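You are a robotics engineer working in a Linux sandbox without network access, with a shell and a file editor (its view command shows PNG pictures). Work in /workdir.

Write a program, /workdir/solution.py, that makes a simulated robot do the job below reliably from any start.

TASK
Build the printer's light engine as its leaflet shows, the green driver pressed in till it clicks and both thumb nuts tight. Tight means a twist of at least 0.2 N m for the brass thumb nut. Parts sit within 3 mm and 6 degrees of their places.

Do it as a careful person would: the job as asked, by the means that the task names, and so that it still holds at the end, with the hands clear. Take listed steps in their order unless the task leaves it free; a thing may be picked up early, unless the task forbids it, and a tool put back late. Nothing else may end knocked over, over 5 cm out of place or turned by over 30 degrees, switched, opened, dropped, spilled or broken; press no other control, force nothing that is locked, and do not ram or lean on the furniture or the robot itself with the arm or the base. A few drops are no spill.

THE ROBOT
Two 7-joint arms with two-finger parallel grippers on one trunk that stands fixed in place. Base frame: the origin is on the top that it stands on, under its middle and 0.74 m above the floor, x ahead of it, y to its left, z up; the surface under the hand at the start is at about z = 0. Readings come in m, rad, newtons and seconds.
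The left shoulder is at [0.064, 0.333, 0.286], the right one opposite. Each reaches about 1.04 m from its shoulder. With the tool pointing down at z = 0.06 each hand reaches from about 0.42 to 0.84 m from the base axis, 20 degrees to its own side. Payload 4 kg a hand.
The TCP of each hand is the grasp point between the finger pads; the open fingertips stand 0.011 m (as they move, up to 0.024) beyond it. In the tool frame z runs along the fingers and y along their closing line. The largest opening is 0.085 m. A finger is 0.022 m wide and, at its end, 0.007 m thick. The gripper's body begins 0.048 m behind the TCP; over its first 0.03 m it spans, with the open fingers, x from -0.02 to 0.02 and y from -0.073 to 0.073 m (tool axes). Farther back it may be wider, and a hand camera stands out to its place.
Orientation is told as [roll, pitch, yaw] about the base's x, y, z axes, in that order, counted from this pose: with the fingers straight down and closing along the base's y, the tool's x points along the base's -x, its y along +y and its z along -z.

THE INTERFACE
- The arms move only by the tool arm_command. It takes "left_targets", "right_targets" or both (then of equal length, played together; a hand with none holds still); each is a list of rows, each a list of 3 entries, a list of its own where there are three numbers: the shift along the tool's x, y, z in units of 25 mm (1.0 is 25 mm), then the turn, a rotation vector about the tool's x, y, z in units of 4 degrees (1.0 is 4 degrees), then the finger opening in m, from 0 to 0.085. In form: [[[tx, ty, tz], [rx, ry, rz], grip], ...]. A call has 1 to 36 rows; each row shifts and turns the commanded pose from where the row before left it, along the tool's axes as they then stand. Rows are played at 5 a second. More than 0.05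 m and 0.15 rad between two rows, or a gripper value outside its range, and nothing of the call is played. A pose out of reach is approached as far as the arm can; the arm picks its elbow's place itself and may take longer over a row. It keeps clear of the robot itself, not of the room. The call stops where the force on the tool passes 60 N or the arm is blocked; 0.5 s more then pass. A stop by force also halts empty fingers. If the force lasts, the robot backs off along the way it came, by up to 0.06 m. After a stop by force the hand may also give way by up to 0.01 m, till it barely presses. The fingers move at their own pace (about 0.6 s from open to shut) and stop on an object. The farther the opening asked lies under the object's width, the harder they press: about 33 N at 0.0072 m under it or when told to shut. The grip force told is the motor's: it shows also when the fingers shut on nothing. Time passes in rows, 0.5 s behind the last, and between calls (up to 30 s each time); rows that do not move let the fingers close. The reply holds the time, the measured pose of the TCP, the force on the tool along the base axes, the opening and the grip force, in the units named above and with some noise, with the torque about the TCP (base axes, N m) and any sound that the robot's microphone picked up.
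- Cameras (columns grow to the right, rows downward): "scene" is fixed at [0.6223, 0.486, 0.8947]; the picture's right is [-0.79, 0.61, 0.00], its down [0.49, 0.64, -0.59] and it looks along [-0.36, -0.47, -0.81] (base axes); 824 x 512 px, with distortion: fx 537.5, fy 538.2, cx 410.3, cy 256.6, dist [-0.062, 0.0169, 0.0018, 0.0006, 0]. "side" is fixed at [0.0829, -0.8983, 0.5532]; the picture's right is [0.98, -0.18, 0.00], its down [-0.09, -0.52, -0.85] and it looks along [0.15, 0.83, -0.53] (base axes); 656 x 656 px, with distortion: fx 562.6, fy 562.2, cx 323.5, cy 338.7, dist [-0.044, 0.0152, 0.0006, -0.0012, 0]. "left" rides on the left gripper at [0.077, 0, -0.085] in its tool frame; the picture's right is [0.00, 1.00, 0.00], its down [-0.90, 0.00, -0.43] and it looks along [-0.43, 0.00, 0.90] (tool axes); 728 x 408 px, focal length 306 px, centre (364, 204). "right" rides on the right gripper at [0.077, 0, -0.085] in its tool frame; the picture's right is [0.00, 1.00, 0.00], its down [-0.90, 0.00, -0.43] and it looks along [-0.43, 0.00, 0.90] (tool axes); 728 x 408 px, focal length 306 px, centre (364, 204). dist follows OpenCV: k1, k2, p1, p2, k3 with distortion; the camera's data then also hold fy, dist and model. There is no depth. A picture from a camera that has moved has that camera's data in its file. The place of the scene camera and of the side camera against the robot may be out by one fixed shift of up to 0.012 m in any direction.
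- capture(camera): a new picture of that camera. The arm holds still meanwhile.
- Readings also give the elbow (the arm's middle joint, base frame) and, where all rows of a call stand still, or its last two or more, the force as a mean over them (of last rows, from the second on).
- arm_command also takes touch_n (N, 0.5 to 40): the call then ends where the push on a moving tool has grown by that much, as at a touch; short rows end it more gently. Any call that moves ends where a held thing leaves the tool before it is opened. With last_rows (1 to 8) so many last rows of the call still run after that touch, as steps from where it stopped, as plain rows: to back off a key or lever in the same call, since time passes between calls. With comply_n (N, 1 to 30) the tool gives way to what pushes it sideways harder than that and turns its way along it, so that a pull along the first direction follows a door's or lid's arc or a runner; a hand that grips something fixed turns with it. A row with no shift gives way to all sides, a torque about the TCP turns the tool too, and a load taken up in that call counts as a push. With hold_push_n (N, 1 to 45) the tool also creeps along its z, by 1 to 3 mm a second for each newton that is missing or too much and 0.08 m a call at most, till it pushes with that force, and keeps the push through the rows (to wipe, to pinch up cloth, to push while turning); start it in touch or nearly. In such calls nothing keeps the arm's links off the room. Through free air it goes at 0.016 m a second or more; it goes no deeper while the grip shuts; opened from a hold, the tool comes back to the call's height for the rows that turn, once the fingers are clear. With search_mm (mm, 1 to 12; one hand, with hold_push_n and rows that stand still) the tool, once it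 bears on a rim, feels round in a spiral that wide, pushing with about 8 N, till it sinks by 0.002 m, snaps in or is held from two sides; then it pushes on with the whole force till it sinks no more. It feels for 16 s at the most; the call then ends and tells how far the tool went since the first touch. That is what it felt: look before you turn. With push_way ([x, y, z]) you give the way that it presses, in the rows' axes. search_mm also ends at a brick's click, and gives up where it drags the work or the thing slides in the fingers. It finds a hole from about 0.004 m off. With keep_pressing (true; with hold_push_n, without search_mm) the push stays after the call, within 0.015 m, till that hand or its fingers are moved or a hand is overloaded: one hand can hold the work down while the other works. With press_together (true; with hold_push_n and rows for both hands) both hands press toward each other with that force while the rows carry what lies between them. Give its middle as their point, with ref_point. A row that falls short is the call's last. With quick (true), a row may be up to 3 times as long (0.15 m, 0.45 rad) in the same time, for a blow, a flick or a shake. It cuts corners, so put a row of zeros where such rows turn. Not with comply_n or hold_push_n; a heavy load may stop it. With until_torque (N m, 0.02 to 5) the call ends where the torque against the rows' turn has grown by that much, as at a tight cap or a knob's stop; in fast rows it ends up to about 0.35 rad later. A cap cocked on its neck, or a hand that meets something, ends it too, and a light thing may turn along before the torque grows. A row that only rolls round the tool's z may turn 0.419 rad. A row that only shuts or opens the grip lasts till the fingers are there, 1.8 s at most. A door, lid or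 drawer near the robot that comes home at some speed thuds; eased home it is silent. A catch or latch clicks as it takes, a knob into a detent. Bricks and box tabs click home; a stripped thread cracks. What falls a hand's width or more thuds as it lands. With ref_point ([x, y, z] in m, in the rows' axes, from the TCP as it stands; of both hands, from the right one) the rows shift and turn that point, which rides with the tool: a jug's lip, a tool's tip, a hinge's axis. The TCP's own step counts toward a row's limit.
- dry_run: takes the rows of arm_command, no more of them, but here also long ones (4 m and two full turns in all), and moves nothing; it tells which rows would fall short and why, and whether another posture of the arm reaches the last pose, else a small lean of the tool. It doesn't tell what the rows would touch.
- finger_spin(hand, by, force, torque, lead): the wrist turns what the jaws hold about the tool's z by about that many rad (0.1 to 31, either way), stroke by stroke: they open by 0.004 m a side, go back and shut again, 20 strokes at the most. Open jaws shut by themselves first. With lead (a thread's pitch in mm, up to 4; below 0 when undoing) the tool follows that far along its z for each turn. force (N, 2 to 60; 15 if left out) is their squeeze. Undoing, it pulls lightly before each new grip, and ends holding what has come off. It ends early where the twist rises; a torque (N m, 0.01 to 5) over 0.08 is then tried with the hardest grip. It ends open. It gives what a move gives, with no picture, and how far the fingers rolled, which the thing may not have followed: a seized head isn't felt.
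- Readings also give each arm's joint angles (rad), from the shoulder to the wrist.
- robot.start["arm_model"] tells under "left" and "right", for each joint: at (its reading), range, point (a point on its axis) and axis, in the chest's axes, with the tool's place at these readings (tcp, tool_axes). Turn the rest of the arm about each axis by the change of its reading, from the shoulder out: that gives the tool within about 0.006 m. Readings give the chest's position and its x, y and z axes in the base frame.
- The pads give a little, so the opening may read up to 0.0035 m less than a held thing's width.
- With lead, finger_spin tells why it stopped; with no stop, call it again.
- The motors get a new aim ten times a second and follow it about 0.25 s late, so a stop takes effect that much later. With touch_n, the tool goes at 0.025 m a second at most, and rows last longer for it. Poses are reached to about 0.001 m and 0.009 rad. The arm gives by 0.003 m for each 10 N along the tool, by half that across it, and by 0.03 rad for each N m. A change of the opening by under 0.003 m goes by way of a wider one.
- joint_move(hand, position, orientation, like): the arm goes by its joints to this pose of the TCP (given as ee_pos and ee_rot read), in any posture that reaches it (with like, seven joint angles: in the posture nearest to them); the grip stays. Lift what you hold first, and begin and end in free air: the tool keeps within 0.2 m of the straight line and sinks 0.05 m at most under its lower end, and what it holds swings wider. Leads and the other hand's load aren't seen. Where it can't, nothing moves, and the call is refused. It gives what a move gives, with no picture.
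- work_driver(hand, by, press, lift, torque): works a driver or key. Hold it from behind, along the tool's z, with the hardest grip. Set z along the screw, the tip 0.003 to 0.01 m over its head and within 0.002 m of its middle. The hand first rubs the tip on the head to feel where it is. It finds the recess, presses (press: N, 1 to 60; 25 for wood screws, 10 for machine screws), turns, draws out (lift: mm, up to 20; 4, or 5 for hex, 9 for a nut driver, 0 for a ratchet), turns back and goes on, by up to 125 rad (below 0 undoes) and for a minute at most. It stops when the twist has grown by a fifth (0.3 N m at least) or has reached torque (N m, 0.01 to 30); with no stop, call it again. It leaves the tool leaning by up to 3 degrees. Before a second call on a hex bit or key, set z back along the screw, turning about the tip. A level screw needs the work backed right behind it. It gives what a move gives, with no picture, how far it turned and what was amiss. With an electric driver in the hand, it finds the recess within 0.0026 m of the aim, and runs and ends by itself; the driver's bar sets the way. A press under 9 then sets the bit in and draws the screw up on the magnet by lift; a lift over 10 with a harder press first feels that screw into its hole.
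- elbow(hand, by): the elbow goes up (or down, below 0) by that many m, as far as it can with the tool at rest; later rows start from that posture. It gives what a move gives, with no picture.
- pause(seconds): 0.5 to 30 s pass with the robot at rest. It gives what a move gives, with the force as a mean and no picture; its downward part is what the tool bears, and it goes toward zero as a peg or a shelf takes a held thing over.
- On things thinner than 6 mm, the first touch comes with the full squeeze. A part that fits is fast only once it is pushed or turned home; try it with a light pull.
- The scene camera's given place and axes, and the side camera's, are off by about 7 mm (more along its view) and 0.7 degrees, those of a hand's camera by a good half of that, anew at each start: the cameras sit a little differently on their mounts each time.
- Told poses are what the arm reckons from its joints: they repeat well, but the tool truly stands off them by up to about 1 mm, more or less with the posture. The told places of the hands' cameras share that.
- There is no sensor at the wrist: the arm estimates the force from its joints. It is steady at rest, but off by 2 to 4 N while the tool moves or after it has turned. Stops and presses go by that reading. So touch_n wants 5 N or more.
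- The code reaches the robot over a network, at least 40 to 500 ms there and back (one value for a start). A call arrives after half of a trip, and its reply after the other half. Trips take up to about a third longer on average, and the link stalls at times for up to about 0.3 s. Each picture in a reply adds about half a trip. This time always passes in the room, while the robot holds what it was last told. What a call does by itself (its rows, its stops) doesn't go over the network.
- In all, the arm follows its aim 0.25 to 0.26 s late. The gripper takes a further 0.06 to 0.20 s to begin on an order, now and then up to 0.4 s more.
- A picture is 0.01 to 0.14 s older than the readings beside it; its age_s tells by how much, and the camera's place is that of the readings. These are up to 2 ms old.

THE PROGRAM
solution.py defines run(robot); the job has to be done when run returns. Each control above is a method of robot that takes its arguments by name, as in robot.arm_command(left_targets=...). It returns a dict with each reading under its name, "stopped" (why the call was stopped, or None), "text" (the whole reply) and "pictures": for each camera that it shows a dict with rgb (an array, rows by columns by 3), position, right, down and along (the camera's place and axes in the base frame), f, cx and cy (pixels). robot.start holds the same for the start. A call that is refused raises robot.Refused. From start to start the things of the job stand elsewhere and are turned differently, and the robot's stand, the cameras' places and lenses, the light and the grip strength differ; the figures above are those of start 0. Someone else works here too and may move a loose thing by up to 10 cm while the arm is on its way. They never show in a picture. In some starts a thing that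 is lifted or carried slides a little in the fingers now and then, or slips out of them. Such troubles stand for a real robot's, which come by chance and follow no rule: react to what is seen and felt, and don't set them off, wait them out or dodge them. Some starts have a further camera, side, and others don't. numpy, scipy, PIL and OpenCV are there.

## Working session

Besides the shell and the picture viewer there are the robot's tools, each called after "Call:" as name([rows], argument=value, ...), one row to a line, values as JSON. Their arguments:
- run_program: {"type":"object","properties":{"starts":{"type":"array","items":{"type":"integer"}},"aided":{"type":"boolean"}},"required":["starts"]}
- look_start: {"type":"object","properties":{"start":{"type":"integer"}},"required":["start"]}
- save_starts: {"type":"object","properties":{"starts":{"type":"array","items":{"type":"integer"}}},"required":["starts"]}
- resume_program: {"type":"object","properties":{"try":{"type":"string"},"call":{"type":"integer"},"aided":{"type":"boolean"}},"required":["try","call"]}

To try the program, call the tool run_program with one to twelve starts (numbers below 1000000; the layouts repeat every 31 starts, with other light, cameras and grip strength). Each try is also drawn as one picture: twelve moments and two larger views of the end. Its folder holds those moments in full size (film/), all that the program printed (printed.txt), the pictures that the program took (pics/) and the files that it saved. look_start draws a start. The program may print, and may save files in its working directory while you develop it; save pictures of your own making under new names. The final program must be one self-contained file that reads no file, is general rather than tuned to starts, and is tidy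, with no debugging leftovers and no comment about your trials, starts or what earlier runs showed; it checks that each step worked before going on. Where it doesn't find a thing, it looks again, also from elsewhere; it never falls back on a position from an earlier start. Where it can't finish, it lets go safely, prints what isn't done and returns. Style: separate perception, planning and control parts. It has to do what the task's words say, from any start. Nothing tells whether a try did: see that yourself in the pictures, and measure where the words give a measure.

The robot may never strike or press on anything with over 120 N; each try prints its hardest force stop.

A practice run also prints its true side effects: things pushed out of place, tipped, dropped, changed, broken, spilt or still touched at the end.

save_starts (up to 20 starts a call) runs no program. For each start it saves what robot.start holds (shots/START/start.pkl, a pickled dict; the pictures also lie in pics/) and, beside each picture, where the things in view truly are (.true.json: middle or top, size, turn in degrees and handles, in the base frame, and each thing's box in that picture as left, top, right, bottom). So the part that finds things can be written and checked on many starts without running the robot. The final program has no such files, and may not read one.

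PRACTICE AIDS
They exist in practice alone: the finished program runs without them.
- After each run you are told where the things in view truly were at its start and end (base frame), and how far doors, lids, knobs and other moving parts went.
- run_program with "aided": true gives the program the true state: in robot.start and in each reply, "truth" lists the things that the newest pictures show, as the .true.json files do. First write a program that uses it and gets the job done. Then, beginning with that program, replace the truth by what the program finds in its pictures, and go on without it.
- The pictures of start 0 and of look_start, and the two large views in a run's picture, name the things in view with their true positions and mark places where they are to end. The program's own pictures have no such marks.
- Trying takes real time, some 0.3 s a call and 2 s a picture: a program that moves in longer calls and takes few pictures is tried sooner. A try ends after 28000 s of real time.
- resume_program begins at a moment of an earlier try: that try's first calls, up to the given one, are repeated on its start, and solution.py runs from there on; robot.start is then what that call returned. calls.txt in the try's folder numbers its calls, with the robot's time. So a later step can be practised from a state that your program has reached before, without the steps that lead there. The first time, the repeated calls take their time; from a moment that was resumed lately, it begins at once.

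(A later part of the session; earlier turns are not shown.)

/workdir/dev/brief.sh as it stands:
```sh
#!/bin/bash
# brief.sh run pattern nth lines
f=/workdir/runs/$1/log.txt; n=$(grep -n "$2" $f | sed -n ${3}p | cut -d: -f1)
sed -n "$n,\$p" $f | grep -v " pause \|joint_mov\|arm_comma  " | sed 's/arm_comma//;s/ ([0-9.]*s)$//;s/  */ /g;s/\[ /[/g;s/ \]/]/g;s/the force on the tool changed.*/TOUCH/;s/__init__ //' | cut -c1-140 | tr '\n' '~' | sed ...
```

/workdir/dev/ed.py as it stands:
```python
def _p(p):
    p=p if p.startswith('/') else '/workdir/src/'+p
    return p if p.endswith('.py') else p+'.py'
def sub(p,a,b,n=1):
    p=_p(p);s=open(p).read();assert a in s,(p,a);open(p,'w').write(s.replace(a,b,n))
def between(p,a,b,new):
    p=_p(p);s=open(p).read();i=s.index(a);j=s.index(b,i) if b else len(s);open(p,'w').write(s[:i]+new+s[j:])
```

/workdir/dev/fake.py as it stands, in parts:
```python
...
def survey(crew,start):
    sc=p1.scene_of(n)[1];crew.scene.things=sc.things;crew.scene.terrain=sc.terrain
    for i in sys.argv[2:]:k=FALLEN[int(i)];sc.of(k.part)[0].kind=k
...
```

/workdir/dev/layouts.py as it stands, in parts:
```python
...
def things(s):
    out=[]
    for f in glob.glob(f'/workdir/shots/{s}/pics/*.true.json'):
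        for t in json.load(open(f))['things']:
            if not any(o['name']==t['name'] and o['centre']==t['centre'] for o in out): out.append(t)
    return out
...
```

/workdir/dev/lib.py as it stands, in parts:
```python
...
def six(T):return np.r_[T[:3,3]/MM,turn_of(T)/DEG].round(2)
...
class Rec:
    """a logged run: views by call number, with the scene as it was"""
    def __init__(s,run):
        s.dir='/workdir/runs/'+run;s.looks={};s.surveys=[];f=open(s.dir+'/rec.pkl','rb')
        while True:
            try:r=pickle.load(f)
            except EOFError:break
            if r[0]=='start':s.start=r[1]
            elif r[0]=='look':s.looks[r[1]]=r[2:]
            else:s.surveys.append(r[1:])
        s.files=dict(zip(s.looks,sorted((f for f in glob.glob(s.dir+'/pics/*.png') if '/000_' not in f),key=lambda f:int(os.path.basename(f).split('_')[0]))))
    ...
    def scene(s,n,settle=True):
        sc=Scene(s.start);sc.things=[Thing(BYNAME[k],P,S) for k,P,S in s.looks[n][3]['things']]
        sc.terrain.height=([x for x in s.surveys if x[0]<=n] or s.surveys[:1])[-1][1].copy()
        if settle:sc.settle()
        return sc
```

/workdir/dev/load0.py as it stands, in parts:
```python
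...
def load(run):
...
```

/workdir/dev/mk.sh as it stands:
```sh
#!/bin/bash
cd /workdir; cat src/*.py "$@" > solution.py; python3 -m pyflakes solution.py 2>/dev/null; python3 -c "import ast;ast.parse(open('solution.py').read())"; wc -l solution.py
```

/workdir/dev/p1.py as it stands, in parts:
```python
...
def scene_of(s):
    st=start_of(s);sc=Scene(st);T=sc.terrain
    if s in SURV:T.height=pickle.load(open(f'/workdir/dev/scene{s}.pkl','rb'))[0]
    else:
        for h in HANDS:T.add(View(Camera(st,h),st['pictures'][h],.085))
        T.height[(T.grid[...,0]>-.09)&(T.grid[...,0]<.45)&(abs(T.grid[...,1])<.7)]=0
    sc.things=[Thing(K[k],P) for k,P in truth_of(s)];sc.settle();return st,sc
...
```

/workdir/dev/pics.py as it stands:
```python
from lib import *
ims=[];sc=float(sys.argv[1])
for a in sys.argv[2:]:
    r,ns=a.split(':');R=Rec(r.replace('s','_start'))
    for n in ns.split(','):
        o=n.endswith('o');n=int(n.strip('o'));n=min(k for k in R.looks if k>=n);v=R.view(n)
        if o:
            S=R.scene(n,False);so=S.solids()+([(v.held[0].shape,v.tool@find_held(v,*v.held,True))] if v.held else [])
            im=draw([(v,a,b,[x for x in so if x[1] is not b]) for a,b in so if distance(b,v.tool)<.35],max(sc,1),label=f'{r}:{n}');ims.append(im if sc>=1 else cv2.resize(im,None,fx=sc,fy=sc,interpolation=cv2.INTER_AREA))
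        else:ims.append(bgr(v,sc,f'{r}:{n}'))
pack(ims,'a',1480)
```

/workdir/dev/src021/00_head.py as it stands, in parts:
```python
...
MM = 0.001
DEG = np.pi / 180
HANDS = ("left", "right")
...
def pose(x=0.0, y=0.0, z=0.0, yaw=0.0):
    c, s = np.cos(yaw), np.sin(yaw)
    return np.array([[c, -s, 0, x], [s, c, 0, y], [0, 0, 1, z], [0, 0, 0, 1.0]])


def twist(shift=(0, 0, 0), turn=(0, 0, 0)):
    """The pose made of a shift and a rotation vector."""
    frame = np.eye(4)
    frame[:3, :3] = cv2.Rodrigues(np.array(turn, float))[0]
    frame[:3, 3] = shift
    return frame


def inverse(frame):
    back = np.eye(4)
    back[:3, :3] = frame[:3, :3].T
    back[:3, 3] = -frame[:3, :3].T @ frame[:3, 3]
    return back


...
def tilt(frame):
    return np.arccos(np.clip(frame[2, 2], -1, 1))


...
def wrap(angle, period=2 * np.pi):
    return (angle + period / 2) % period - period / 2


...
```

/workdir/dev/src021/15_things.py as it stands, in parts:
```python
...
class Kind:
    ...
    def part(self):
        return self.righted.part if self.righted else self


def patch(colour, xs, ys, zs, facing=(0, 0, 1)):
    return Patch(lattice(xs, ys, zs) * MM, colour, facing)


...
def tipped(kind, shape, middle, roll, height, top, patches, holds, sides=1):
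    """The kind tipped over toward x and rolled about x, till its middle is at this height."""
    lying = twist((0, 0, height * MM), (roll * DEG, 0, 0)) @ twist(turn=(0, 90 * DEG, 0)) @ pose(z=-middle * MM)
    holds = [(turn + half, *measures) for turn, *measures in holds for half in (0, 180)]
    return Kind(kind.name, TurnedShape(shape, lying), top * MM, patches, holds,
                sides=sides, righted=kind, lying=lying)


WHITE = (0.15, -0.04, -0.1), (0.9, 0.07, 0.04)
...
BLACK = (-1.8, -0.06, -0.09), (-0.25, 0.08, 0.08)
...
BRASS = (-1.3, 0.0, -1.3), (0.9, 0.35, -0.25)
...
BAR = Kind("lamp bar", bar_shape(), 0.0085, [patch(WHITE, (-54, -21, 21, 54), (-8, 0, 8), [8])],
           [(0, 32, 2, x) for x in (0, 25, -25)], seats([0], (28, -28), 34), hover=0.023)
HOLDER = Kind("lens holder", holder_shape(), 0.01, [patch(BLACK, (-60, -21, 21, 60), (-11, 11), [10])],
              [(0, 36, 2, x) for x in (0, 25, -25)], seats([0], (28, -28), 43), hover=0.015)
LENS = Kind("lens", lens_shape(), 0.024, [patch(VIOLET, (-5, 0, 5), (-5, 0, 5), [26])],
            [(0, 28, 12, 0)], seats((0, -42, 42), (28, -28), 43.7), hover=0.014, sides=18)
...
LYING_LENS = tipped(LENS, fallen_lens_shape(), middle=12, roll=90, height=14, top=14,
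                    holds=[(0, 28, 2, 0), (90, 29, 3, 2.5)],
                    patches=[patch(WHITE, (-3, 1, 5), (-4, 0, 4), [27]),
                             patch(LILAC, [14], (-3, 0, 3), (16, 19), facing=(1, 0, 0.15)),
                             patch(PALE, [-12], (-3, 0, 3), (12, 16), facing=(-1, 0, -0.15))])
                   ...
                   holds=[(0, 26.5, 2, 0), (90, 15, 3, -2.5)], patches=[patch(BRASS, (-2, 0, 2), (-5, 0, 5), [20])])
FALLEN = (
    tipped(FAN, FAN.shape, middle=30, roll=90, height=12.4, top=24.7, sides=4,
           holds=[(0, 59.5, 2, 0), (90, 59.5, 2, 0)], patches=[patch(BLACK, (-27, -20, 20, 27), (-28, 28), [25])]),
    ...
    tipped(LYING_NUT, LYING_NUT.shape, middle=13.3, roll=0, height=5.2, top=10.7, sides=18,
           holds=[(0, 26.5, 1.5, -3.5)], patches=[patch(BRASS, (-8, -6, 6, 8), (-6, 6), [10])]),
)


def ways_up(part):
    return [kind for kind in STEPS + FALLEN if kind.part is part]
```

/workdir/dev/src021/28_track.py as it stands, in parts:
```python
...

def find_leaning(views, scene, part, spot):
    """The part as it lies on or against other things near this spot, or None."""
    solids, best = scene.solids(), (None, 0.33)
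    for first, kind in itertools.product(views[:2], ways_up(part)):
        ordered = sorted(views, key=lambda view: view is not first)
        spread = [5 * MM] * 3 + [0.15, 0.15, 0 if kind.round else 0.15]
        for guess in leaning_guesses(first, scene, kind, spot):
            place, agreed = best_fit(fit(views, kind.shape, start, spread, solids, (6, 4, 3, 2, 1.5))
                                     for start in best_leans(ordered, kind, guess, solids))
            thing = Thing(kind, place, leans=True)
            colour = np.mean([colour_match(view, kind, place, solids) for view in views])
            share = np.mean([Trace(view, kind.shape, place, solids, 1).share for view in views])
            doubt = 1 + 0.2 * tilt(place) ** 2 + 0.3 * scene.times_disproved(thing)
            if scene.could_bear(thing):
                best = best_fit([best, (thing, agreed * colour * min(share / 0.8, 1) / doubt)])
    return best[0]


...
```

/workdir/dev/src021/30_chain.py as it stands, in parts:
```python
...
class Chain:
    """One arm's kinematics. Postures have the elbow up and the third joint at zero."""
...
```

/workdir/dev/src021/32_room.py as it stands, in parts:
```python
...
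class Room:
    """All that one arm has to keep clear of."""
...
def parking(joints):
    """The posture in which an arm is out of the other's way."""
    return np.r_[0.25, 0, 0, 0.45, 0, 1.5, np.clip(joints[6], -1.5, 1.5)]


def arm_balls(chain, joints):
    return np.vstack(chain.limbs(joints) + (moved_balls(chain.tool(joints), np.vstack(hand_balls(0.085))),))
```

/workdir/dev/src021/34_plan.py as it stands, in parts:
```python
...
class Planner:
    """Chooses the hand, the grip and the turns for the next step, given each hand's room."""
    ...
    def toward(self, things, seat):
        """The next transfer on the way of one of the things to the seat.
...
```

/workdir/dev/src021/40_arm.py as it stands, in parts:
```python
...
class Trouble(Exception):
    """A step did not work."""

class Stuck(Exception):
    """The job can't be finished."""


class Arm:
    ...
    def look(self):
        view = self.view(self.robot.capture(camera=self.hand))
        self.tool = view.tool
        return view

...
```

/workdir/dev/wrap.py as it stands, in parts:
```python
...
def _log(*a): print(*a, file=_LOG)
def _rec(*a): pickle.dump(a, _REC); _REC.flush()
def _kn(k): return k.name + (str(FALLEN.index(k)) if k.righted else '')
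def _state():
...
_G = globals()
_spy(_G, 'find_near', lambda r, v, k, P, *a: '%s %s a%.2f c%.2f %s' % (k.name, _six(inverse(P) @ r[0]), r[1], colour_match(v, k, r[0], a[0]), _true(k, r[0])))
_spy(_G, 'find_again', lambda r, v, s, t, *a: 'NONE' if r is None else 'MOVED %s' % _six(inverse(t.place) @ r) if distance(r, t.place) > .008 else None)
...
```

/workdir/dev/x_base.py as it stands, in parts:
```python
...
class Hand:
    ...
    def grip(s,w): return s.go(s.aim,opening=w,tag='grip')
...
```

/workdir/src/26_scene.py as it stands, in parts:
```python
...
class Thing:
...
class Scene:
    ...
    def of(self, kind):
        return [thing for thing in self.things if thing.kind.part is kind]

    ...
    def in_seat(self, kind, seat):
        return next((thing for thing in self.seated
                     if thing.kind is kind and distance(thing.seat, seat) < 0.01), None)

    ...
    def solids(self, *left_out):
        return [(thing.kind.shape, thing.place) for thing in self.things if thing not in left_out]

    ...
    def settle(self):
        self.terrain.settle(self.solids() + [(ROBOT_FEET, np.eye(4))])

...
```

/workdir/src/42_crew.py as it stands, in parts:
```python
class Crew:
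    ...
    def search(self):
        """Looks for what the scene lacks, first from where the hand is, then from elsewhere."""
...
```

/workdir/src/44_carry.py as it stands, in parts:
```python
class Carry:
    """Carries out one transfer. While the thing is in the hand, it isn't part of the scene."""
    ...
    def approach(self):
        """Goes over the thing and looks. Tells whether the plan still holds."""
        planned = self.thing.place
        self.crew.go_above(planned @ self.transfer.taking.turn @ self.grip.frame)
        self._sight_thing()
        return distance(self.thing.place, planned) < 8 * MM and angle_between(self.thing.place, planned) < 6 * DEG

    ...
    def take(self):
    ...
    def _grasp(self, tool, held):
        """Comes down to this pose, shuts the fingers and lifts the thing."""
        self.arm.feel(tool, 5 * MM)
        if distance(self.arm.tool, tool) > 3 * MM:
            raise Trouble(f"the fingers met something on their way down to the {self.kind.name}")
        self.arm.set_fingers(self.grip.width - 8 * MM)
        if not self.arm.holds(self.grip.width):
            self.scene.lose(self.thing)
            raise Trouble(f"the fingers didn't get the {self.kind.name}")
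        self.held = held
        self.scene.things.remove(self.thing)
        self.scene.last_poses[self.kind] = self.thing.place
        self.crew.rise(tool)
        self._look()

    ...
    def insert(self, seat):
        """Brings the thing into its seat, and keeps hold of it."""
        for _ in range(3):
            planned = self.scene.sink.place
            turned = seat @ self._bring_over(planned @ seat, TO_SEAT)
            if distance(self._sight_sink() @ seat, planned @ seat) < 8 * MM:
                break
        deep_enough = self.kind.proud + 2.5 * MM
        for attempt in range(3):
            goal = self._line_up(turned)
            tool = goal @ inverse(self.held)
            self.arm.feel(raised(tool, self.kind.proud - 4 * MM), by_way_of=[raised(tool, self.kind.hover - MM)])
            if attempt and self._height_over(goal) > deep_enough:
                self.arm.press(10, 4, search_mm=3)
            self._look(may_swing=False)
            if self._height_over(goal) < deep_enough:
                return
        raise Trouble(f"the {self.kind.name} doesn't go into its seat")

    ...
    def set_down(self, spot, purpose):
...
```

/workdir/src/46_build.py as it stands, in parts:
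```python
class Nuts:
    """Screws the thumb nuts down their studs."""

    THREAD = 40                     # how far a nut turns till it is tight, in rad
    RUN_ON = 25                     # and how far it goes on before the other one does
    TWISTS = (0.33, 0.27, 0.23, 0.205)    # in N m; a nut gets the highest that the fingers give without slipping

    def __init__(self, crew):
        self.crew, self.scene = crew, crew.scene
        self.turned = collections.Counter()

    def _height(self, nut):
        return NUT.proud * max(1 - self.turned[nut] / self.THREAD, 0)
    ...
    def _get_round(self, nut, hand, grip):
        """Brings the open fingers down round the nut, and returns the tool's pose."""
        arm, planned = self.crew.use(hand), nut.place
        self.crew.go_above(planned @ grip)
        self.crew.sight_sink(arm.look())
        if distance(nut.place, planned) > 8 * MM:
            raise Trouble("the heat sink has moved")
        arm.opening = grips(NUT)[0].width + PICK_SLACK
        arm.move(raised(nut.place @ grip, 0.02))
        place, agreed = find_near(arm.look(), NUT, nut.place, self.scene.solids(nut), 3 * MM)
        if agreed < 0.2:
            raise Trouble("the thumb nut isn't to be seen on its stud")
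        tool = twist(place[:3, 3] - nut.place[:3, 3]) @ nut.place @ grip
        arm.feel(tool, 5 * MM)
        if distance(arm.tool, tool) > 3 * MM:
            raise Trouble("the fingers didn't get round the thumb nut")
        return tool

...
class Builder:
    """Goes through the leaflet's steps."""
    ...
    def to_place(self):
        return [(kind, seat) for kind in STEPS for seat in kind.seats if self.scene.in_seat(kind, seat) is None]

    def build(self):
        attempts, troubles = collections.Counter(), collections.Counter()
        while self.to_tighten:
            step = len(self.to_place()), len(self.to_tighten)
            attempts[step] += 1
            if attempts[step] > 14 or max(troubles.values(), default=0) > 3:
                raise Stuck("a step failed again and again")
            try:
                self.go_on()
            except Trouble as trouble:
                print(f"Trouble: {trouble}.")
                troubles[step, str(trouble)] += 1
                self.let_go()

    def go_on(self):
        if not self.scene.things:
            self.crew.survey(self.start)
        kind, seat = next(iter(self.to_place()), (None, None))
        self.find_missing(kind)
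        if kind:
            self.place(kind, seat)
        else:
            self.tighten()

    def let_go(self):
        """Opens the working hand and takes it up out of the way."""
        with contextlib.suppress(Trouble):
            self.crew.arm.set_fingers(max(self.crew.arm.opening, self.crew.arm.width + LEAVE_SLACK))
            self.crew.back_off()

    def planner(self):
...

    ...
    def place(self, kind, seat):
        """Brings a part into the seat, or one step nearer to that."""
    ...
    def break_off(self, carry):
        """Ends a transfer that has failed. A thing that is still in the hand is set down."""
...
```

```bash
cd /workdir && dev/brief.sh 024_start140 "=====" 5 16; python3 dev/pics.py 0.7 024s140:123o,125o
```

```text
 toward ===== lens holder right cost 13.6 lean 24 w36 op47 seat from [558.2 321.6 0. 0. 0. 12.5]
123  find_near lens holder [-0.5 0.1 0.3 0. 0. 0.2] a0.77 c1.00 TRUE d[0.3 -0.7 -0.3] yaw0 tilt0
125  find_near lens holder [0.2 -0.3 -0.1 0. 0. -0.] a0.80 c1.00 TRUE d[-0. -0.4 0.1] yaw0 tilt0
126 268.8 r touch [524.9 314. 34.8] F [-0.6, -2.6, -1.5] w 0.0467 g 0.1 stopped in row 8 (right hand): TOUCH
 !!!!! ('the fingers met something on their way down to the lens holder',)
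128 276.3 r touch [524.3 313.7 178.5] F [-0.9, 0.1, 1.0] w 0.0528 g 0.1 
 toward ===== lens holder left cost 14.4 lean 0 w36 op47 seat from [558. 321.4 0. 0. 0. 12.7]
135  find_near lens holder [-0.1 -0.4 -0.1 0. 0. 0.1] a0.75 c1.00 TRUE d[-0. 0. 0.1] yaw0 tilt0
137  find_near lens holder [0.4 0.3 0. 0. 0. -0.] a0.79 c1.00 TRUE d[-0.3 -0.4 -0.] yaw0 tilt0
138 302.1 l touch [534.6 315.3 24.8] F [1.5, 0.2, 1.0] w 0.0471 g 0.0 
141  find_held [-0.4 0.1 -0.3 0. -0. -0.1] a0.85 TRUE d[0.2 -0.7 -0.5] yaw0 tilt0
145  find_held [-0.2 0. 0.7 0.1 -1.4 -0.] a0.45 TRUE d[0.4 -0.4 0.7] yaw-0 tilt2
 find_near heat sink [-0.7 0.1 0. 0. 0. 0.1] a0.64 c1.00 TRUE d[0.3 -1.3 -0.] yaw-0 tilt0
147  find_held [0.2 0.1 0.4 0. -2.5 -0.] a0.58 TRUE d[0.2 -1.1 0.4] yaw0 tilt1
 find_near heat sink [0.3 0.3 0.8 0. 0. 0.1] a0.65 c1.00 TRUE d[-0. -1.1 -0.8] yaw-0 tilt0
148 319.2 l touch [274.3 47.5 68.1] F [-1.2, -1.3, -0.2] w 0.0359 g 28.9 stopped in row 13 (left hand): TOUCH
```

```bash
cd /workdir && cat > /tmp/e2.py <<'EOF'
import sys; sys.path.insert(0,'/workdir/dev')
from ed import *
sub('40_arm','''class Stuck(Exception):''','''class Blocked(Trouble):
    """The hand or its load met something on its way down."""


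class Stuck(Exception):''')
sub('44_carry','''raise Trouble(f"the fingers met''','''raise Blocked(f"the fingers met''')
sub('44_carry','''raise Trouble(f"the {self.kind.name} doesn't go into''','''raise Blocked(f"the {self.kind.name} doesn't go into''')
sub('46_build','''raise Trouble("the fingers didn't get round''','''raise Blocked("the fingers didn't get round''')
sub('46_build','RUN_ON = 25','RUN_ON = 33')
between('46_build','        attempts, troubles =','    def go_on','''        patience = collections.defaultdict(lambda: 24)
        while self.to_tighten:
            step = len(self.to_place()), len(self.to_tighten)
            patience[step] -= 1
            if patience[step] < 0:
                raise Stuck("a step failed again and again")
            try:
                self.go_on()
            except Trouble as trouble:
                print(f"Trouble: {trouble}.")
                patience[step] -= 4 * isinstance(trouble, Blocked)
                self.let_go()

''')
EOF
python3 /tmp/e2.py; dev/mk.sh; for s in 33 45 49; do echo == $s; grep -n "=====\|!!!!\|find_leaning\|NO PLAN" runs/021_start$s/log.txt | tail -9 | sed 's/  */ /g;s/__init__//' | cut -c1-170; tail -4 runs/021_start$s/log.txt | grep -o "^[0-9]*" | tail -1; done; cat dev/lib.py | cut -c1-200
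```

```text
2234 solution.py
== 33
81: toward ===== lamp bar left cost 10.0 lean -24 w32 op43 seat from [199.4 415.9 0. 0. 0. 58.8] (3.8s)
91: toward ===== lamp bar left cost 11.8 lean -12 w32 op43 seat from [193. 431.2 0. 0. 0. 59. ] (3.6s)
132: toward ===== lens holder left cost 0.3 lean 0 w36 op47 seat from [568.8 360.4 0. 0. 0. 37.2] (0.0s)
151: DROP !!!!!
154:  !!!!! ('the lens holder slipped out of the fingers',) (0.0s)
196: find_leaning [0.187 0.118] n3 lens holder [260.2 103.2 20. 0.9 0.8 75.3] tilt1 a0.77 TRUE d[ 0.7 -1.2 0. ] yaw-0 tilt0 (45.4s)
198: toward NO PLAN (4.8s)
238: find_leaning [0.187 0.118] n3 lens holder [260.9 102.3 20.3 0.3 0.1 75.1] tilt0 a0.86 TRUE d[ 0.1 -0.3 -0.3] yaw-0 tilt0 (42.0s)
240: toward NO PLAN (3.6s)
174
== 45
562: toward ===== lens right cost 0.1 lean 0 w28 op39 seat from [ 42.5 164. 0. 0. 0. 0.1] (1.0s)
607: toward ===== lens right cost 2.0 lean -12 w28 op39 seat from [66.8 85. 0. 0. 0. 0.1] (1.1s)
647: toward ===== lens left cost 2.1 lean -12 w28 op39 seat from [ 36.4 -104.9 0. 0. 0. 0.2] (0.7s)
683: toward ===== lens left cost 8.5 lean -24 w28 op39 seat from [ 76.5 -49.4 0. 0. 0. 0.2] (4.1s)
767: find_leaning [0.261 0.192] n3 NOTHING (37.8s)
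777: find_leaning [0.166 0.079] n3 NOTHING (36.4s)
787: find_leaning [ 0.076 -0.05 ] n3 NOTHING (12.9s)
870: find_leaning [0.261 0.192] n3 lens3 [264.2 279. 51.8 46.3 -33.7 29. ] tilt57 a0.57 TRUE d[3. 0.3 1.2] yaw-26 tilt49 (38.1s)
872: toward NO PLAN (5.2s)
621
== 49
1244: find_leaning [ 0.288 -0.105] n3 thumb nut5 [306.9 -47.6 22.1 20.3 -16.8 4.8] tilt26 a0.51 TRUE d[-92.9 125.2 37.2] yaw-64 tilt97 (51.4s)
1246: toward ===== thumb nut5 right cost 8.9 lean -40 w26 op38 feet from [306.9 -47.6 22.1 20.3 -16.8 4.8] (4.9s)
1252:  !!!!! ("the thumb nut isn't where it was",) (0.0s)
1308: find_leaning [0.225 0.017] n3 thumb nut5 [213.4 85.8 61.6 34.3 -0.1 8.4] tilt34 a0.52 TRUE d[-1.7 -6.6 -1.8] yaw-70 tilt97 (22.8s)
1310: toward NO PLAN (6.6s)
1364: find_leaning [0.225 0.017] n3 NOTHING (25.9s)
1374: find_leaning [ 0.288 -0.105] n3 thumb nut5 [308. -54.4 19.2 3.1 -17.8 3.7] tilt18 a0.52 TRUE d[-93.7 129.9 39.7] yaw-65 tilt97 (45.8s)
1376: toward ===== thumb nut5 right cost 4.9 lean -40 w26 op38 feet from [308. -54.4 19.2 3.1 -17.8 3.7] (2.5s)
1382:  !!!!! ("the thumb nut isn't where it was",) (0.0s)
import glob,pickle,time,sys,os,json
for _f in sorted(glob.glob('/workdir/src/*.py')):exec(compile(open(_f).read(),_f,'exec'))
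np.set_printoptions(precision=3,suppress=True,linewidth=200)
def start_of(s):return pickle.load(open(f'/workdir/shots/{s}/start.pkl','rb'))
def draw(sights,sc=2,crop=False,label=''):
    v=sights[0][0]
    im=cv2.resize((255*(v.rgb[...,::-1]/255.)**.65).astype(np.uint8),None,fx=sc,fy=sc,interpolation=cv2.INTER_CUBIC);al=[]
    for k,s in enumerate(sights):
        t=Trace(*s,2);uv=(t.pixels+.5)*sc-.5
        if k==0 or crop!='first':al.append(uv)
        for p,ok in zip(uv,t.strength*np.exp(-t.offset**2)>.4):cv2.circle(im,tuple(np.round(p*16).astype(int)),10,(0,200,0) if ok else (0,0,255),-1,cv2.LINE_AA,4)
    al=np.vstack(al)
    if crop and not len(al):return im[:20,:20]
    if crop:
        lo=np.maximum(al.min(0)-25,0).astype(int);hi=(al.max(0)+25).astype(int);im=im[lo[1]:hi[1],lo[0]:hi[0]].copy()
    cv2.putText(im,label,(3,14),0,.5,(0,255,255),1)
    return im
def pack(ims,name,W=1900):
    x=y=h=0;pos=[]
    for i in ims:
        if x+i.shape[1]>W and x:x=0;y+=h;h=0
        pos.append((x,y));x+=i.shape[1]+3;h=max(h,i.shape[0]+3)
    S=np.zeros((y+h,max(p[0]+i.shape[1] for p,i in zip(pos,ims)),3),np.uint8)
    for (x,y),i in zip(pos,ims):S[y:y+i.shape[0],x:x+i.shape[1]]=i
    k=min(1,(1.7e6/S[...,0].size)**.5);cv2.imwrite(f'/workdir/v/{name}.png',cv2.resize(S,None,fx=k,fy=k,interpolation=cv2.INTER_AREA))
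def six(T):return np.r_[T[:3,3]/MM,turn_of(T)/DEG].round(2)
def xshots(run,s=0):
    st=start_of(s);cams={h:Camera(st,h) for h in HANDS}
    return cams,{t:View(cams[h],p,r[h+'_grip_width']) for t,h,r,p in pickle.load(open(f'/workdir/runs/{run}/shots.pkl','rb'))}
EL=twist(np.array([1.34,1.53,1.23])*MM,np.array([6.3,-.8,-.63])*MM)
ER=twist(np.array([-2.84,1.97,-7.67])*MM,np.array([8.7,-1.01,.25])*MM)
def dimfit(mk,d0,groups,ds=1.5,reaches=(3,2,2,1.5,1.5),first=(5,4,3,2)):
    """groups: list of (views, P, hiders, sigma4); shape dims shared"""
    keys=list(d0);nv=sum(len(g[0]) for g in groups)
    sig=np.array(sum([list(g[3]) for g in groups],[])+[2e-4]*3*nv+[ds]*len(keys));x=np.zeros(len(sig))
    def build(x):
        sh=mk({k:d0[k]+x[len(x)-len(keys)+i] for i,k in enumerate(keys)});out=[];o=4*len(groups)
        for j,(vs,P,h,_) in enumerate(groups):
            for v in vs:out.append((v,sh,twist(x[o:o+3])@P@pose(*x[4*j:4*j+4]),h));o+=3
        return out
    for n,reach in enumerate(tuple(first)+tuple(reaches)):
        B=build(x);T=[Trace(*b,reach) for b in B];idx=[]
        for b,t in zip(B,T):
            P,_=b[1].edges(inverse(inverse(b[0].pose)@b[2])[:3,3])
            from scipy.spatial import cKDTree
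            idx.append((cKDTree(P).query(t.points)[1],len(P)))
        J=[]
        for k in range(len(x)):
            e=x.copy();e[k]+=sig[k]*1e-6;col=[]
            for b,t,(i,m) in zip(build(e),T,idx):
                M=inverse(b[0].pose)@b[2];P,_=b[1].edges(inverse(M)[:3,3])
                col.append(((b[0].pixels(apply(M,P[i]))-t.pixels)*t.across).sum(1)*1e6 if len(P)==m else np.zeros(len(i)))
            J.append(np.concatenate(col)*(n>=len(first) or k<len(x)-len(keys)))
        J=np.array(J).T;d=np.concatenate([t.offset for t in T]);w0=np.concatenate([4*t.length*t.strength for t in T]);dx=x*0
        for it in range(5):
            r=d-J@dx;w=w0/(1+(r/(0.25*reach))**2)**2;H=J.T@(J*w[:,None])+np.eye(len(x));dx=np.linalg.solve(H,J.T@(w*d)-x/sig)
        x=x+dx*sig
    sd=np.sqrt(np.diag(np.linalg.inv(H)))*sig
    print('agree %.2f'%agreement(build(x)),(x[:4*len(groups)]*1000).round(1),'; '.join('%s %.2f(%.2f)'%(k,d0[k]+x[len(x)-len(keys)+i],sd[len(x)-len(keys)+i]) for i,k in enumerate(keys)))
    return build(x)

KIND={'heat sink':'sink','lamp bar':'bar','lens holder':'holder','domed lens':'lens','cooling fan':'fan','light hood':'hood','driver module':'driver','brass thumb nut':'nut'}
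SURV=[0,1,2,3,5,8,9,11,14,15,16,17]
def survey_of(s,first=False,run='016'):
    st,out=pickle.load(open(f'/workdir/runs/{run}_start{s}/survey.pkl','rb'))
    cams={h:Camera(st,h) for h in HANDS};V=[]
    for i,h,w,p in [(-1,h,st[h+'_grip_width'],st['pictures'][h]) for h in HANDS]+out:
        if i<5 or not first:V.append(View(cams[h],p,w));V[-1].tag=h[0]+str(i)
    return st,cams,V
def truth_of(s):
    from layouts import things
    return [(KIND[t['name']],pose(*t['centre'][:2],0,t['yaw']*DEG)) for t in things(s) if t['name'] in KIND]
def bgr(v,sc=1,label=''):
    im=cv2.resize((255*(v.rgb[...,::-1]/255.)**.8).astype(np.uint8),None,fx=sc,fy=sc,interpolation=cv2.INTER_AREA if sc<1 else cv2.INTER_CUBIC);cv2.putText(im,label,(3,14),0,.5,(0,255,255),1);return i
K=dict(sink=SINK,bar=BAR,holder=HOLDER,lens=LENS,fan=FAN,driver=DRIVER,hood=HOOD,nut=NUT);SHAPES={k:v.shape for k,v in K.items()}
BYNAME={k.name:k for k in K.values()};BYNAME.update({k.name+str(i):k for i,k in enumerate(FALLEN)})
class Rec:
    """a logged run: views by call number, with the scene as it was"""
    def __init__(s,run):
        s.dir='/workdir/runs/'+run;s.looks={};s.surveys=[];f=open(s.dir+'/rec.pkl','rb')
        while True:
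            try:r=pickle.load(f)
            except EOFError:break
            if r[0]=='start':s.start=r[1]
            elif r[0]=='look':s.looks[r[1]]=r[2:]
            else:s.surveys.append(r[1:])
        s.files=dict(zip(s.looks,sorted((f for f in glob.glob(s.dir+'/pics/*.png') if '/000_' not in f),key=lambda f:int(os.path.basename(f).split('_')[0]))))
    def view(s,n,final=False):
        h,w,p,st,tr=s.looks[n];c=Camera(s.start,h);c.error=(s.surveys[0][2] if final or n<=s.surveys[0][0] else st)['cams'][h][0]
        p=dict(p,rgb=cv2.imread(s.files[n])[...,::-1].copy());v=View(c,p,w);v.n=n;v.truth=tr;v.held=st['held'] and (BYNAME[st['held'][0]],st['held'][1]);return v
    def scene(s,n,settle=True):
        sc=Scene(s.start);sc.things=[Thing(BYNAME[k],P,S) for k,P,S in s.looks[n][3]['things']]
        sc.terrain.height=([x for x in s.surveys if x[0]<=n] or s.surveys[:1])[-1][1].copy()
        if settle:sc.settle()
        return sc
```

```bash
cd /workdir && sed -n 195p runs/021_start33/log.txt; sed -n 869p runs/021_start45/log.txt; sed -n 1307p runs/021_start49/log.txt; a=$(sed -n 195p runs/021_start33/log.txt | cut -d' ' -f1); b=$(sed -n 869p runs/021_start45/log.txt| cut -d' ' -f1); c=$(sed -n 1307p runs/021_start49/log.txt| cut -d' ' -f1); cd dev; python3 pics.py 0.65 021s33:$a 021s45:$b 021s49:$c
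```

```text
140 look right
619 look right
930 look left
```

View /workdir/v/a.png

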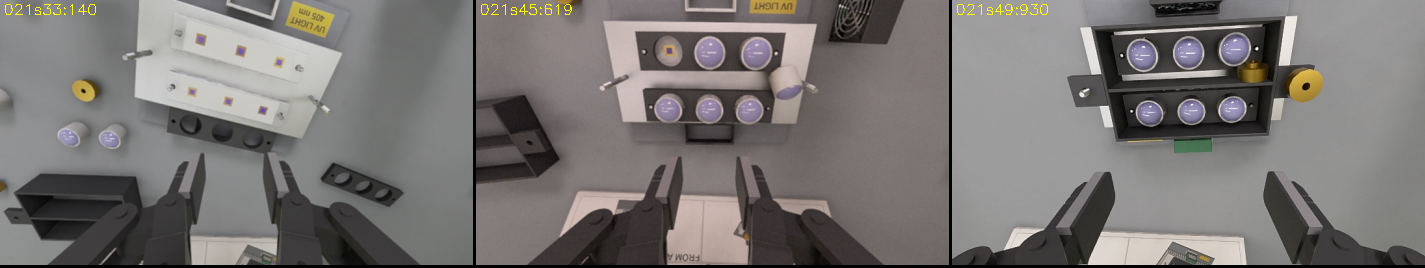

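```bash
cd /workdir/dev && cat > slips.py <<'EOF'
import re,glob,sys,pickle,numpy as np
for d in sorted(sum((glob.glob('/workdir/runs/%s_start*'%r) for r in sys.argv[1:]),[])):
    try:L=open(d+'/log.txt').read().split('\n');f=open(d+'/rec.pkl','rb')
    except: continue
    looks={}
    while 1:
        try:a=pickle.load(f)
        except Exception:break
        if a[0]=='look':looks[a[1]]=a[-1]
    kind=None;own=False;done=False
    for l in L:
        m=re.match(r'(\d+) ',l)
        if m:n=int(m.group(1))
        if '=====' in l:
            kind=re.search(r'===== (.*?) (left|right)',l).group(1);src=np.array(re.search(r'from \[(.*?)\]',l).group(1).split(),float)[:2]/1000;own=done=False
        if 'DROP' in l:own=True
        if '!!!!!' in l and ('left the tool' in l or 'slipped' in l) and not own and not done:
            done=True;key=kind.rstrip('0123456789').split()[-1];ok=lambda t:key==t['name'].split()[-1] or key=='driver' and key in t['name']
            before=[t for k in looks if k<=n-12 for t in looks[k] if ok(t) and t['centre'][2]<.09]
            sink=[t for k in looks for t in looks[k] if 'sink' in t['name']][0]
            after=[t for k in looks if k>n for t in looks[k] if ok(t) and all(np.linalg.norm(np.subtract(t['centre'],b['centre']))>.0015 for b in before)]
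            if not after:print(d[14:],kind,'?');continue
            t=after[0];print(d[14:].replace('_start','s'),kind,'moved %.0f to-sink %.0f z %.0f tilt %s'%(1e3*np.linalg.norm(t['centre'][:2]-src),1e3*np.linalg.norm(np.subtract(t['centre'],sink['centre'])[:2]),1e3*t['centre'][2],t['tilt']))
EOF
python3 slips.py 01[789] 02?
```

```text
017s5 lamp bar moved 3 to-sink 253 z 5 tilt 0
017s5 lens holder moved 236 to-sink 27 z 164 tilt 0
017_start5 lens holder ?
018s1 lens holder moved 152 to-sink 226 z 5 tilt 0
018s9 lamp bar moved 68 to-sink 388 z 5 tilt 0
018s9 lens holder moved 5 to-sink 461 z 5 tilt 0
018s9 fan moved 9 to-sink 238 z 13 tilt 90
019s11 hood moved 12 to-sink 425 z 23 tilt 0
019s16 lens moved 32 to-sink 207 z 14 tilt 90
020s16 lens moved 6 to-sink 169 z 14 tilt 90
020s19 thumb nut moved 21 to-sink 178 z 8 tilt 0
020s36 lens holder moved 26 to-sink 346 z 5 tilt 180
020s9 hood moved 3 to-sink 308 z 23 tilt 0
021s41 thumb nut moved 22 to-sink 201 z 8 tilt 0
021s42 hood moved 21 to-sink 416 z 23 tilt 0
021s44 lamp bar moved 4 to-sink 356 z 5 tilt 0
021s44 thumb nut moved 3 to-sink 296 z 8 tilt 0
021s45 lens moved 48 to-sink 77 z 62 tilt 48
024s127 hood moved 6 to-sink 434 z 23 tilt 0
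024s129 lens moved 221 to-sink 227 z 15 tilt 0
024s129 driver moved 56 to-sink 329 z 21 tilt 0
024s130 lamp bar moved 6 to-sink 226 z 5 tilt 0
024s130 lamp bar moved 2 to-sink 365 z 5 tilt 0
024s130 lamp bar moved 3 to-sink 365 z 5 tilt 0
024s130 driver moved 1 to-sink 388 z 127 tilt 0
024s130 thumb nut moved 79 to-sink 335 z 14 tilt 90
024s130 thumb nut moved 4 to-sink 301 z 8 tilt 0
024s130 thumb nut moved 27 to-sink 328 z 14 tilt 90
024s143 lens holder moved 29 to-sink 395 z 5 tilt 0
024s31 thumb nut moved 13 to-sink 449 z 8 tilt 0
025s127 thumb nut moved 11 to-sink 212 z 8 tilt 0
026s129 thumb nut moved 251 to-sink 94 z 88 tilt 0
026s142 thumb nut moved 40 to-sink 165 z 14 tilt 90
```

```bash
cd /workdir && cat src/10_shape.py | sed -n 75,141p; cat > /tmp/e3.py <<'EOF'
import sys; sys.path.insert(0,'/workdir/dev')
from ed import *
sub('15_things','''FALLEN = (
''','''BAR_ON_END = tipped(BAR, BAR.shape, middle=4.6, roll=0, height=71, top=142,
                    holds=[(0, 32, 63, 5.5)], patches=[patch(WHITE, [0], (-8, -4, 0, 4, 8), [142])])
HOLDER_ON_END = tipped(HOLDER, HOLDER.shape, middle=5, roll=0, height=71, top=142,
                       holds=[(0, 36, 63, 5)], patches=[patch(BLACK, [0], (-8, -4, 0, 4, 8), [142])])
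FALLEN = (
''')
sub('15_things','''patches=[patch(BRASS, (-8, -6, 6, 8), (-6, 6), [10])]),
''','''patches=[patch(BRASS, (-8, -6, 6, 8), (-6, 6), [10])]),
    BAR_ON_END,
    tipped(BAR_ON_END, BAR_ON_END.shape, middle=71, roll=90, height=15.9, top=31.8,
           holds=[(0, 9, 2, 0)], patches=[patch(WHITE, (-50, -25, 0, 25, 50), [0], [31])]),
    tipped(BAR_ON_END, BAR_ON_END.shape, middle=71, roll=0, height=4.6, top=9.2, sides=2, holds=[(0, 32, 2, 0)],
           patches=[patch(WHITE, (-42, 0, 42), (-1, 0, 1), [9]), patch(WHITE, (-42, 0, 42), (-4, 4), [9])]),
    HOLDER_ON_END,
    tipped(HOLDER_ON_END, HOLDER_ON_END.shape, middle=71, roll=90, height=18, top=36,
           holds=[(0, 10, 4, 21), (0, 10, 4, -21)], patches=[patch(BLACK, (-50, -25, 0, 25, 50), [0], [36])]),
''')
sub('28_track','''def find_leaning(''','''def unrolled(kind, place):
    """The pose of a round part that lies on its side, rolled so that its y axis is level."""
    roll = np.arctan2(-place[2, 1], place[2, 2]) if kind.part.round and not kind.round else 0
    return place @ twist((0, 0, kind.middle), (roll, 0, 0)) @ pose(z=-kind.middle)


def find_leaning(''')
sub('28_track','thing = Thing(kind, place, leans=True)','thing = Thing(kind, unrolled(kind, place), leans=True)')
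EOF
python3 /tmp/e3.py; cd dev; cat > /tmp/t1.py <<'EOF'
import sys; sys.path.insert(0,'/workdir/dev')
from lib import *
R=Rec('021_start45');S=R.scene(619);ch={h:Chain(R.start,h) for h in HANDS}
P=twist(np.array([264.2,279,51.8])*MM,np.array([46.3,-33.7,29])*DEG)
P=unrolled(LYING_LENS,P);print(six(P),tilt(P)/DEG)
t=Thing(LYING_LENS,P,leans=True);S.things.append(t)
def rooms(h,*l):
    o=HANDS[h==HANDS[0]];return Room(ch[h],S.terrain,S.solids(*l),arm_balls(ch[o],parking(np.zeros(7))))
seat=[s for s in LENS.seats if not S.in_seat(LENS,s)][0]
r=Planner(S,rooms,'left',[]).toward([t],S.sink.place@seat);print(r.cost,r.hand,r.purpose,r.grip and (r.grip.lean/DEG,r.grip.width))
EOF
python3 /tmp/t1.py
```

```text
        points, tangents = [self.points], [self.tangents]
        for x, y, bottom, top, radius in self.cylinders:
            distance = np.hypot(eye[0] - x, eye[1] - y)
            if distance < 1.5 * radius:
                continue
            heights = np.arange(bottom + 1.5 * MM, top - MM, self.spacing * MM)
            for side in (-1, 1):
                angle = np.arctan2(eye[1] - y, eye[0] - x) + side * np.arccos(radius / distance)
                points.append(np.c_[0 * heights + x + radius * np.cos(angle),
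                                    0 * heights + y + radius * np.sin(angle), heights])
                tangents.append(np.tile([0.0, 0.0, 1.0], (len(heights), 1)))
        return np.vstack(points), np.vstack(tangents)

    def hides(self, points, eye, margin):
        """Which points the solids, grown by the margin, hide from the eye."""
        rays = eye - points
        rays[np.abs(rays) < 1e-9] = 1e-9
        hidden = np.zeros(len(points), bool)
        for low, high in self.boxes:
            first, second = (low - margin - points) / rays, (high + margin - points) / rays
            enter = np.minimum(first, second).max(axis=1)
            leave = np.maximum(first, second).min(axis=1)
            hidden |= np.maximum(enter, 0) < np.minimum(leave, 1)
        for x, y, bottom, top, radius in self.cylinders:
            offset = points[:, :2] - (x, y)
            square = (rays[:, :2] ** 2).sum(axis=1)
            nearest = -(offset * rays[:, :2]).sum(axis=1) / square
            half = np.sqrt(np.maximum(
                nearest ** 2 - ((offset ** 2).sum(axis=1) - (radius + margin) ** 2) / square, 0))
            first = (bottom - margin - points[:, 2]) / rays[:, 2]
            second = (top + margin - points[:, 2]) / rays[:, 2]
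            enter = np.maximum(nearest - half, np.minimum(first, second))
            leave = np.minimum(nearest + half, np.maximum(first, second))
            hidden |= np.maximum(enter, 0) < np.minimum(leave, 1)
        return hidden

    def distance(self, points):
        """How far each point is from the nearest solid."""
        distances = []
        for low, high in self.boxes:
            beyond = np.maximum(low - points, points - high)
            distances.append(prism_distance(prism_distance(beyond[:, 0], beyond[:, 1]), beyond[:, 2]))
        for x, y, bottom, top, radius in self.cylinders:
            distances.append(prism_distance(np.hypot(points[:, 0] - x, points[:, 1] - y) - radius,
                                            np.maximum(bottom - points[:, 2], points[:, 2] - top)))
        return np.min(distances, axis=0)


class TurnedShape:
    """A shape as it lies at this pose."""

    def __init__(self, shape, frame):
        self.shape, self.frame, self.back = shape, frame, inverse(frame)
        self.spacing = shape.spacing
        self.points, self.tangents = self.edges((0, 0, 10))
        self.radius = np.linalg.norm(self.points, axis=1).max()

    def edges(self, eye):
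        points, tangents = self.shape.edges(apply(self.back, eye))
        return apply(self.frame, points), tangents @ self.frame[:3, :3].T

    def hides(self, points, eye, margin):
        return self.shape.hides(apply(self.back, points), apply(self.back, eye), margin)

    def distance(self, points):
        return self.shape.distance(apply(self.back, points))

[269.05 270.39  48.95   5.31 -40.81  14.18] 41.04261727193932
17.266113092663854 right back on its feet (np.float64(-40.0), 0.028)
```

```bash
cd /workdir && python3 - <<'EOF'
import sys; sys.path.insert(0,'/workdir/dev')
from ed import *
sub('15_things','holds=[(0, 10, 4, 21), (0, 10, 4, -21)]','holds=[(0, 10, 2, 0)]')
sub('/workdir/dev/wrap.py',"(str(FALLEN.index(k)) if k.righted else '')","(str(FALLEN.index(k)) if k in FALLEN else '')")
EOF
cat > dev/x13.py <<'EOF'

def _flips(robot):
    b = Builder(robot); b.crew.survey(b.start); S = b.scene
    wu, cm = _G['way_up'], _G['colour_match']; _G['way_up'] = lambda v, s, t: t; _G['colour_match'] = lambda *a: 1
    def until(t, kind):
        for _ in range(6):
            if t.kind is kind or t not in S.things: return
            tr = b.planner().toward([t], np.eye(4))
            if tr.hand is None: return
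            c = Carry(b.crew, tr)
            try:
                if c.approach(): c.take(); c.set_down(tr.goal, tr.purpose)
            except Trouble as e: print('setup:', e); b.break_off(c); b.let_go()
    bars = sorted(S.of(BAR), key=lambda t: -t.place[0, 3]); holder = max(S.of(HOLDER), key=lambda t: -abs(t.place[1, 3]))
    for t, end, edge in ((bars[0], BAR_ON_END, None), (bars[1], BAR_ON_END, FALLEN[8]), (holder, HOLDER_ON_END, FALLEN[11])):
        k = t.kind; t.kind = dataclasses.replace(FALLEN[9], name=k.name, shape=k.shape, top=k.top, righted=end, patches=k.patches, holds=[(a, k.holds[0][1], 2, 0) for a in (0, 180)])
        until(t, end)
        if t.kind is not end: print('setup failed'); t.kind = k; continue
        if edge:
            t.kind = dataclasses.replace(end, holds=[(a, edge.holds[0][1], 60, 0) for a in (90, 270)], righted=edge, lying=inverse(edge.lying)); until(t, edge)
        else: until(t, k)
    _G['way_up'], _G['colour_match'] = wu, cm
    b.crew.arm.look(); print('SET', [(t['name'], t['tilt']) for t in _S['truth'] if t['tilt'] > 5]); _log('    SETUP DONE !!!!!')
    for t in bars + [holder]:
        if t in S.things: S.things.remove(t); S.last_poses[t.kind.part] = t.place
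    b.failed.clear(); S.settle()
    for _ in range(30):
        if len(S.seated) == 4: break
        try: b.go_on()
        except Trouble as e: print(e); b.let_go()
    b.crew.arm.look(); print('END', [(t['name'], t['tilt']) for t in _S['truth'] if t['name'][-3:] in ('bar', 'der')])
_EXP['all'] = _flips
EOF
dev/mk.sh dev/wrap.py dev/x13.py; cd dev; timeout 500 python3 fake.py 62 9 11 | tail -3 | cut -c1-60,300-;  timeout 500 python3 fake.py 64 8 | tail -3 | cut -c1-60,300-
```

```text
2356 solution.py
113/0.20 113/0.20 112/0.20 112/0.20 111/0.20 111/0.20 110/0.7/0.33 107/0.33 107/0.27 107/0.33 107/0.33 107/0.27 The light engine is built.
366 calls 39s
113/0.20 113/0.20 112/0.20 112/0.20 111/0.20 111/0.20 110/0.7/0.33 107/0.33 107/0.27 107/0.33 107/0.33 107/0.27 The light engine is built.
323 calls 23s
```

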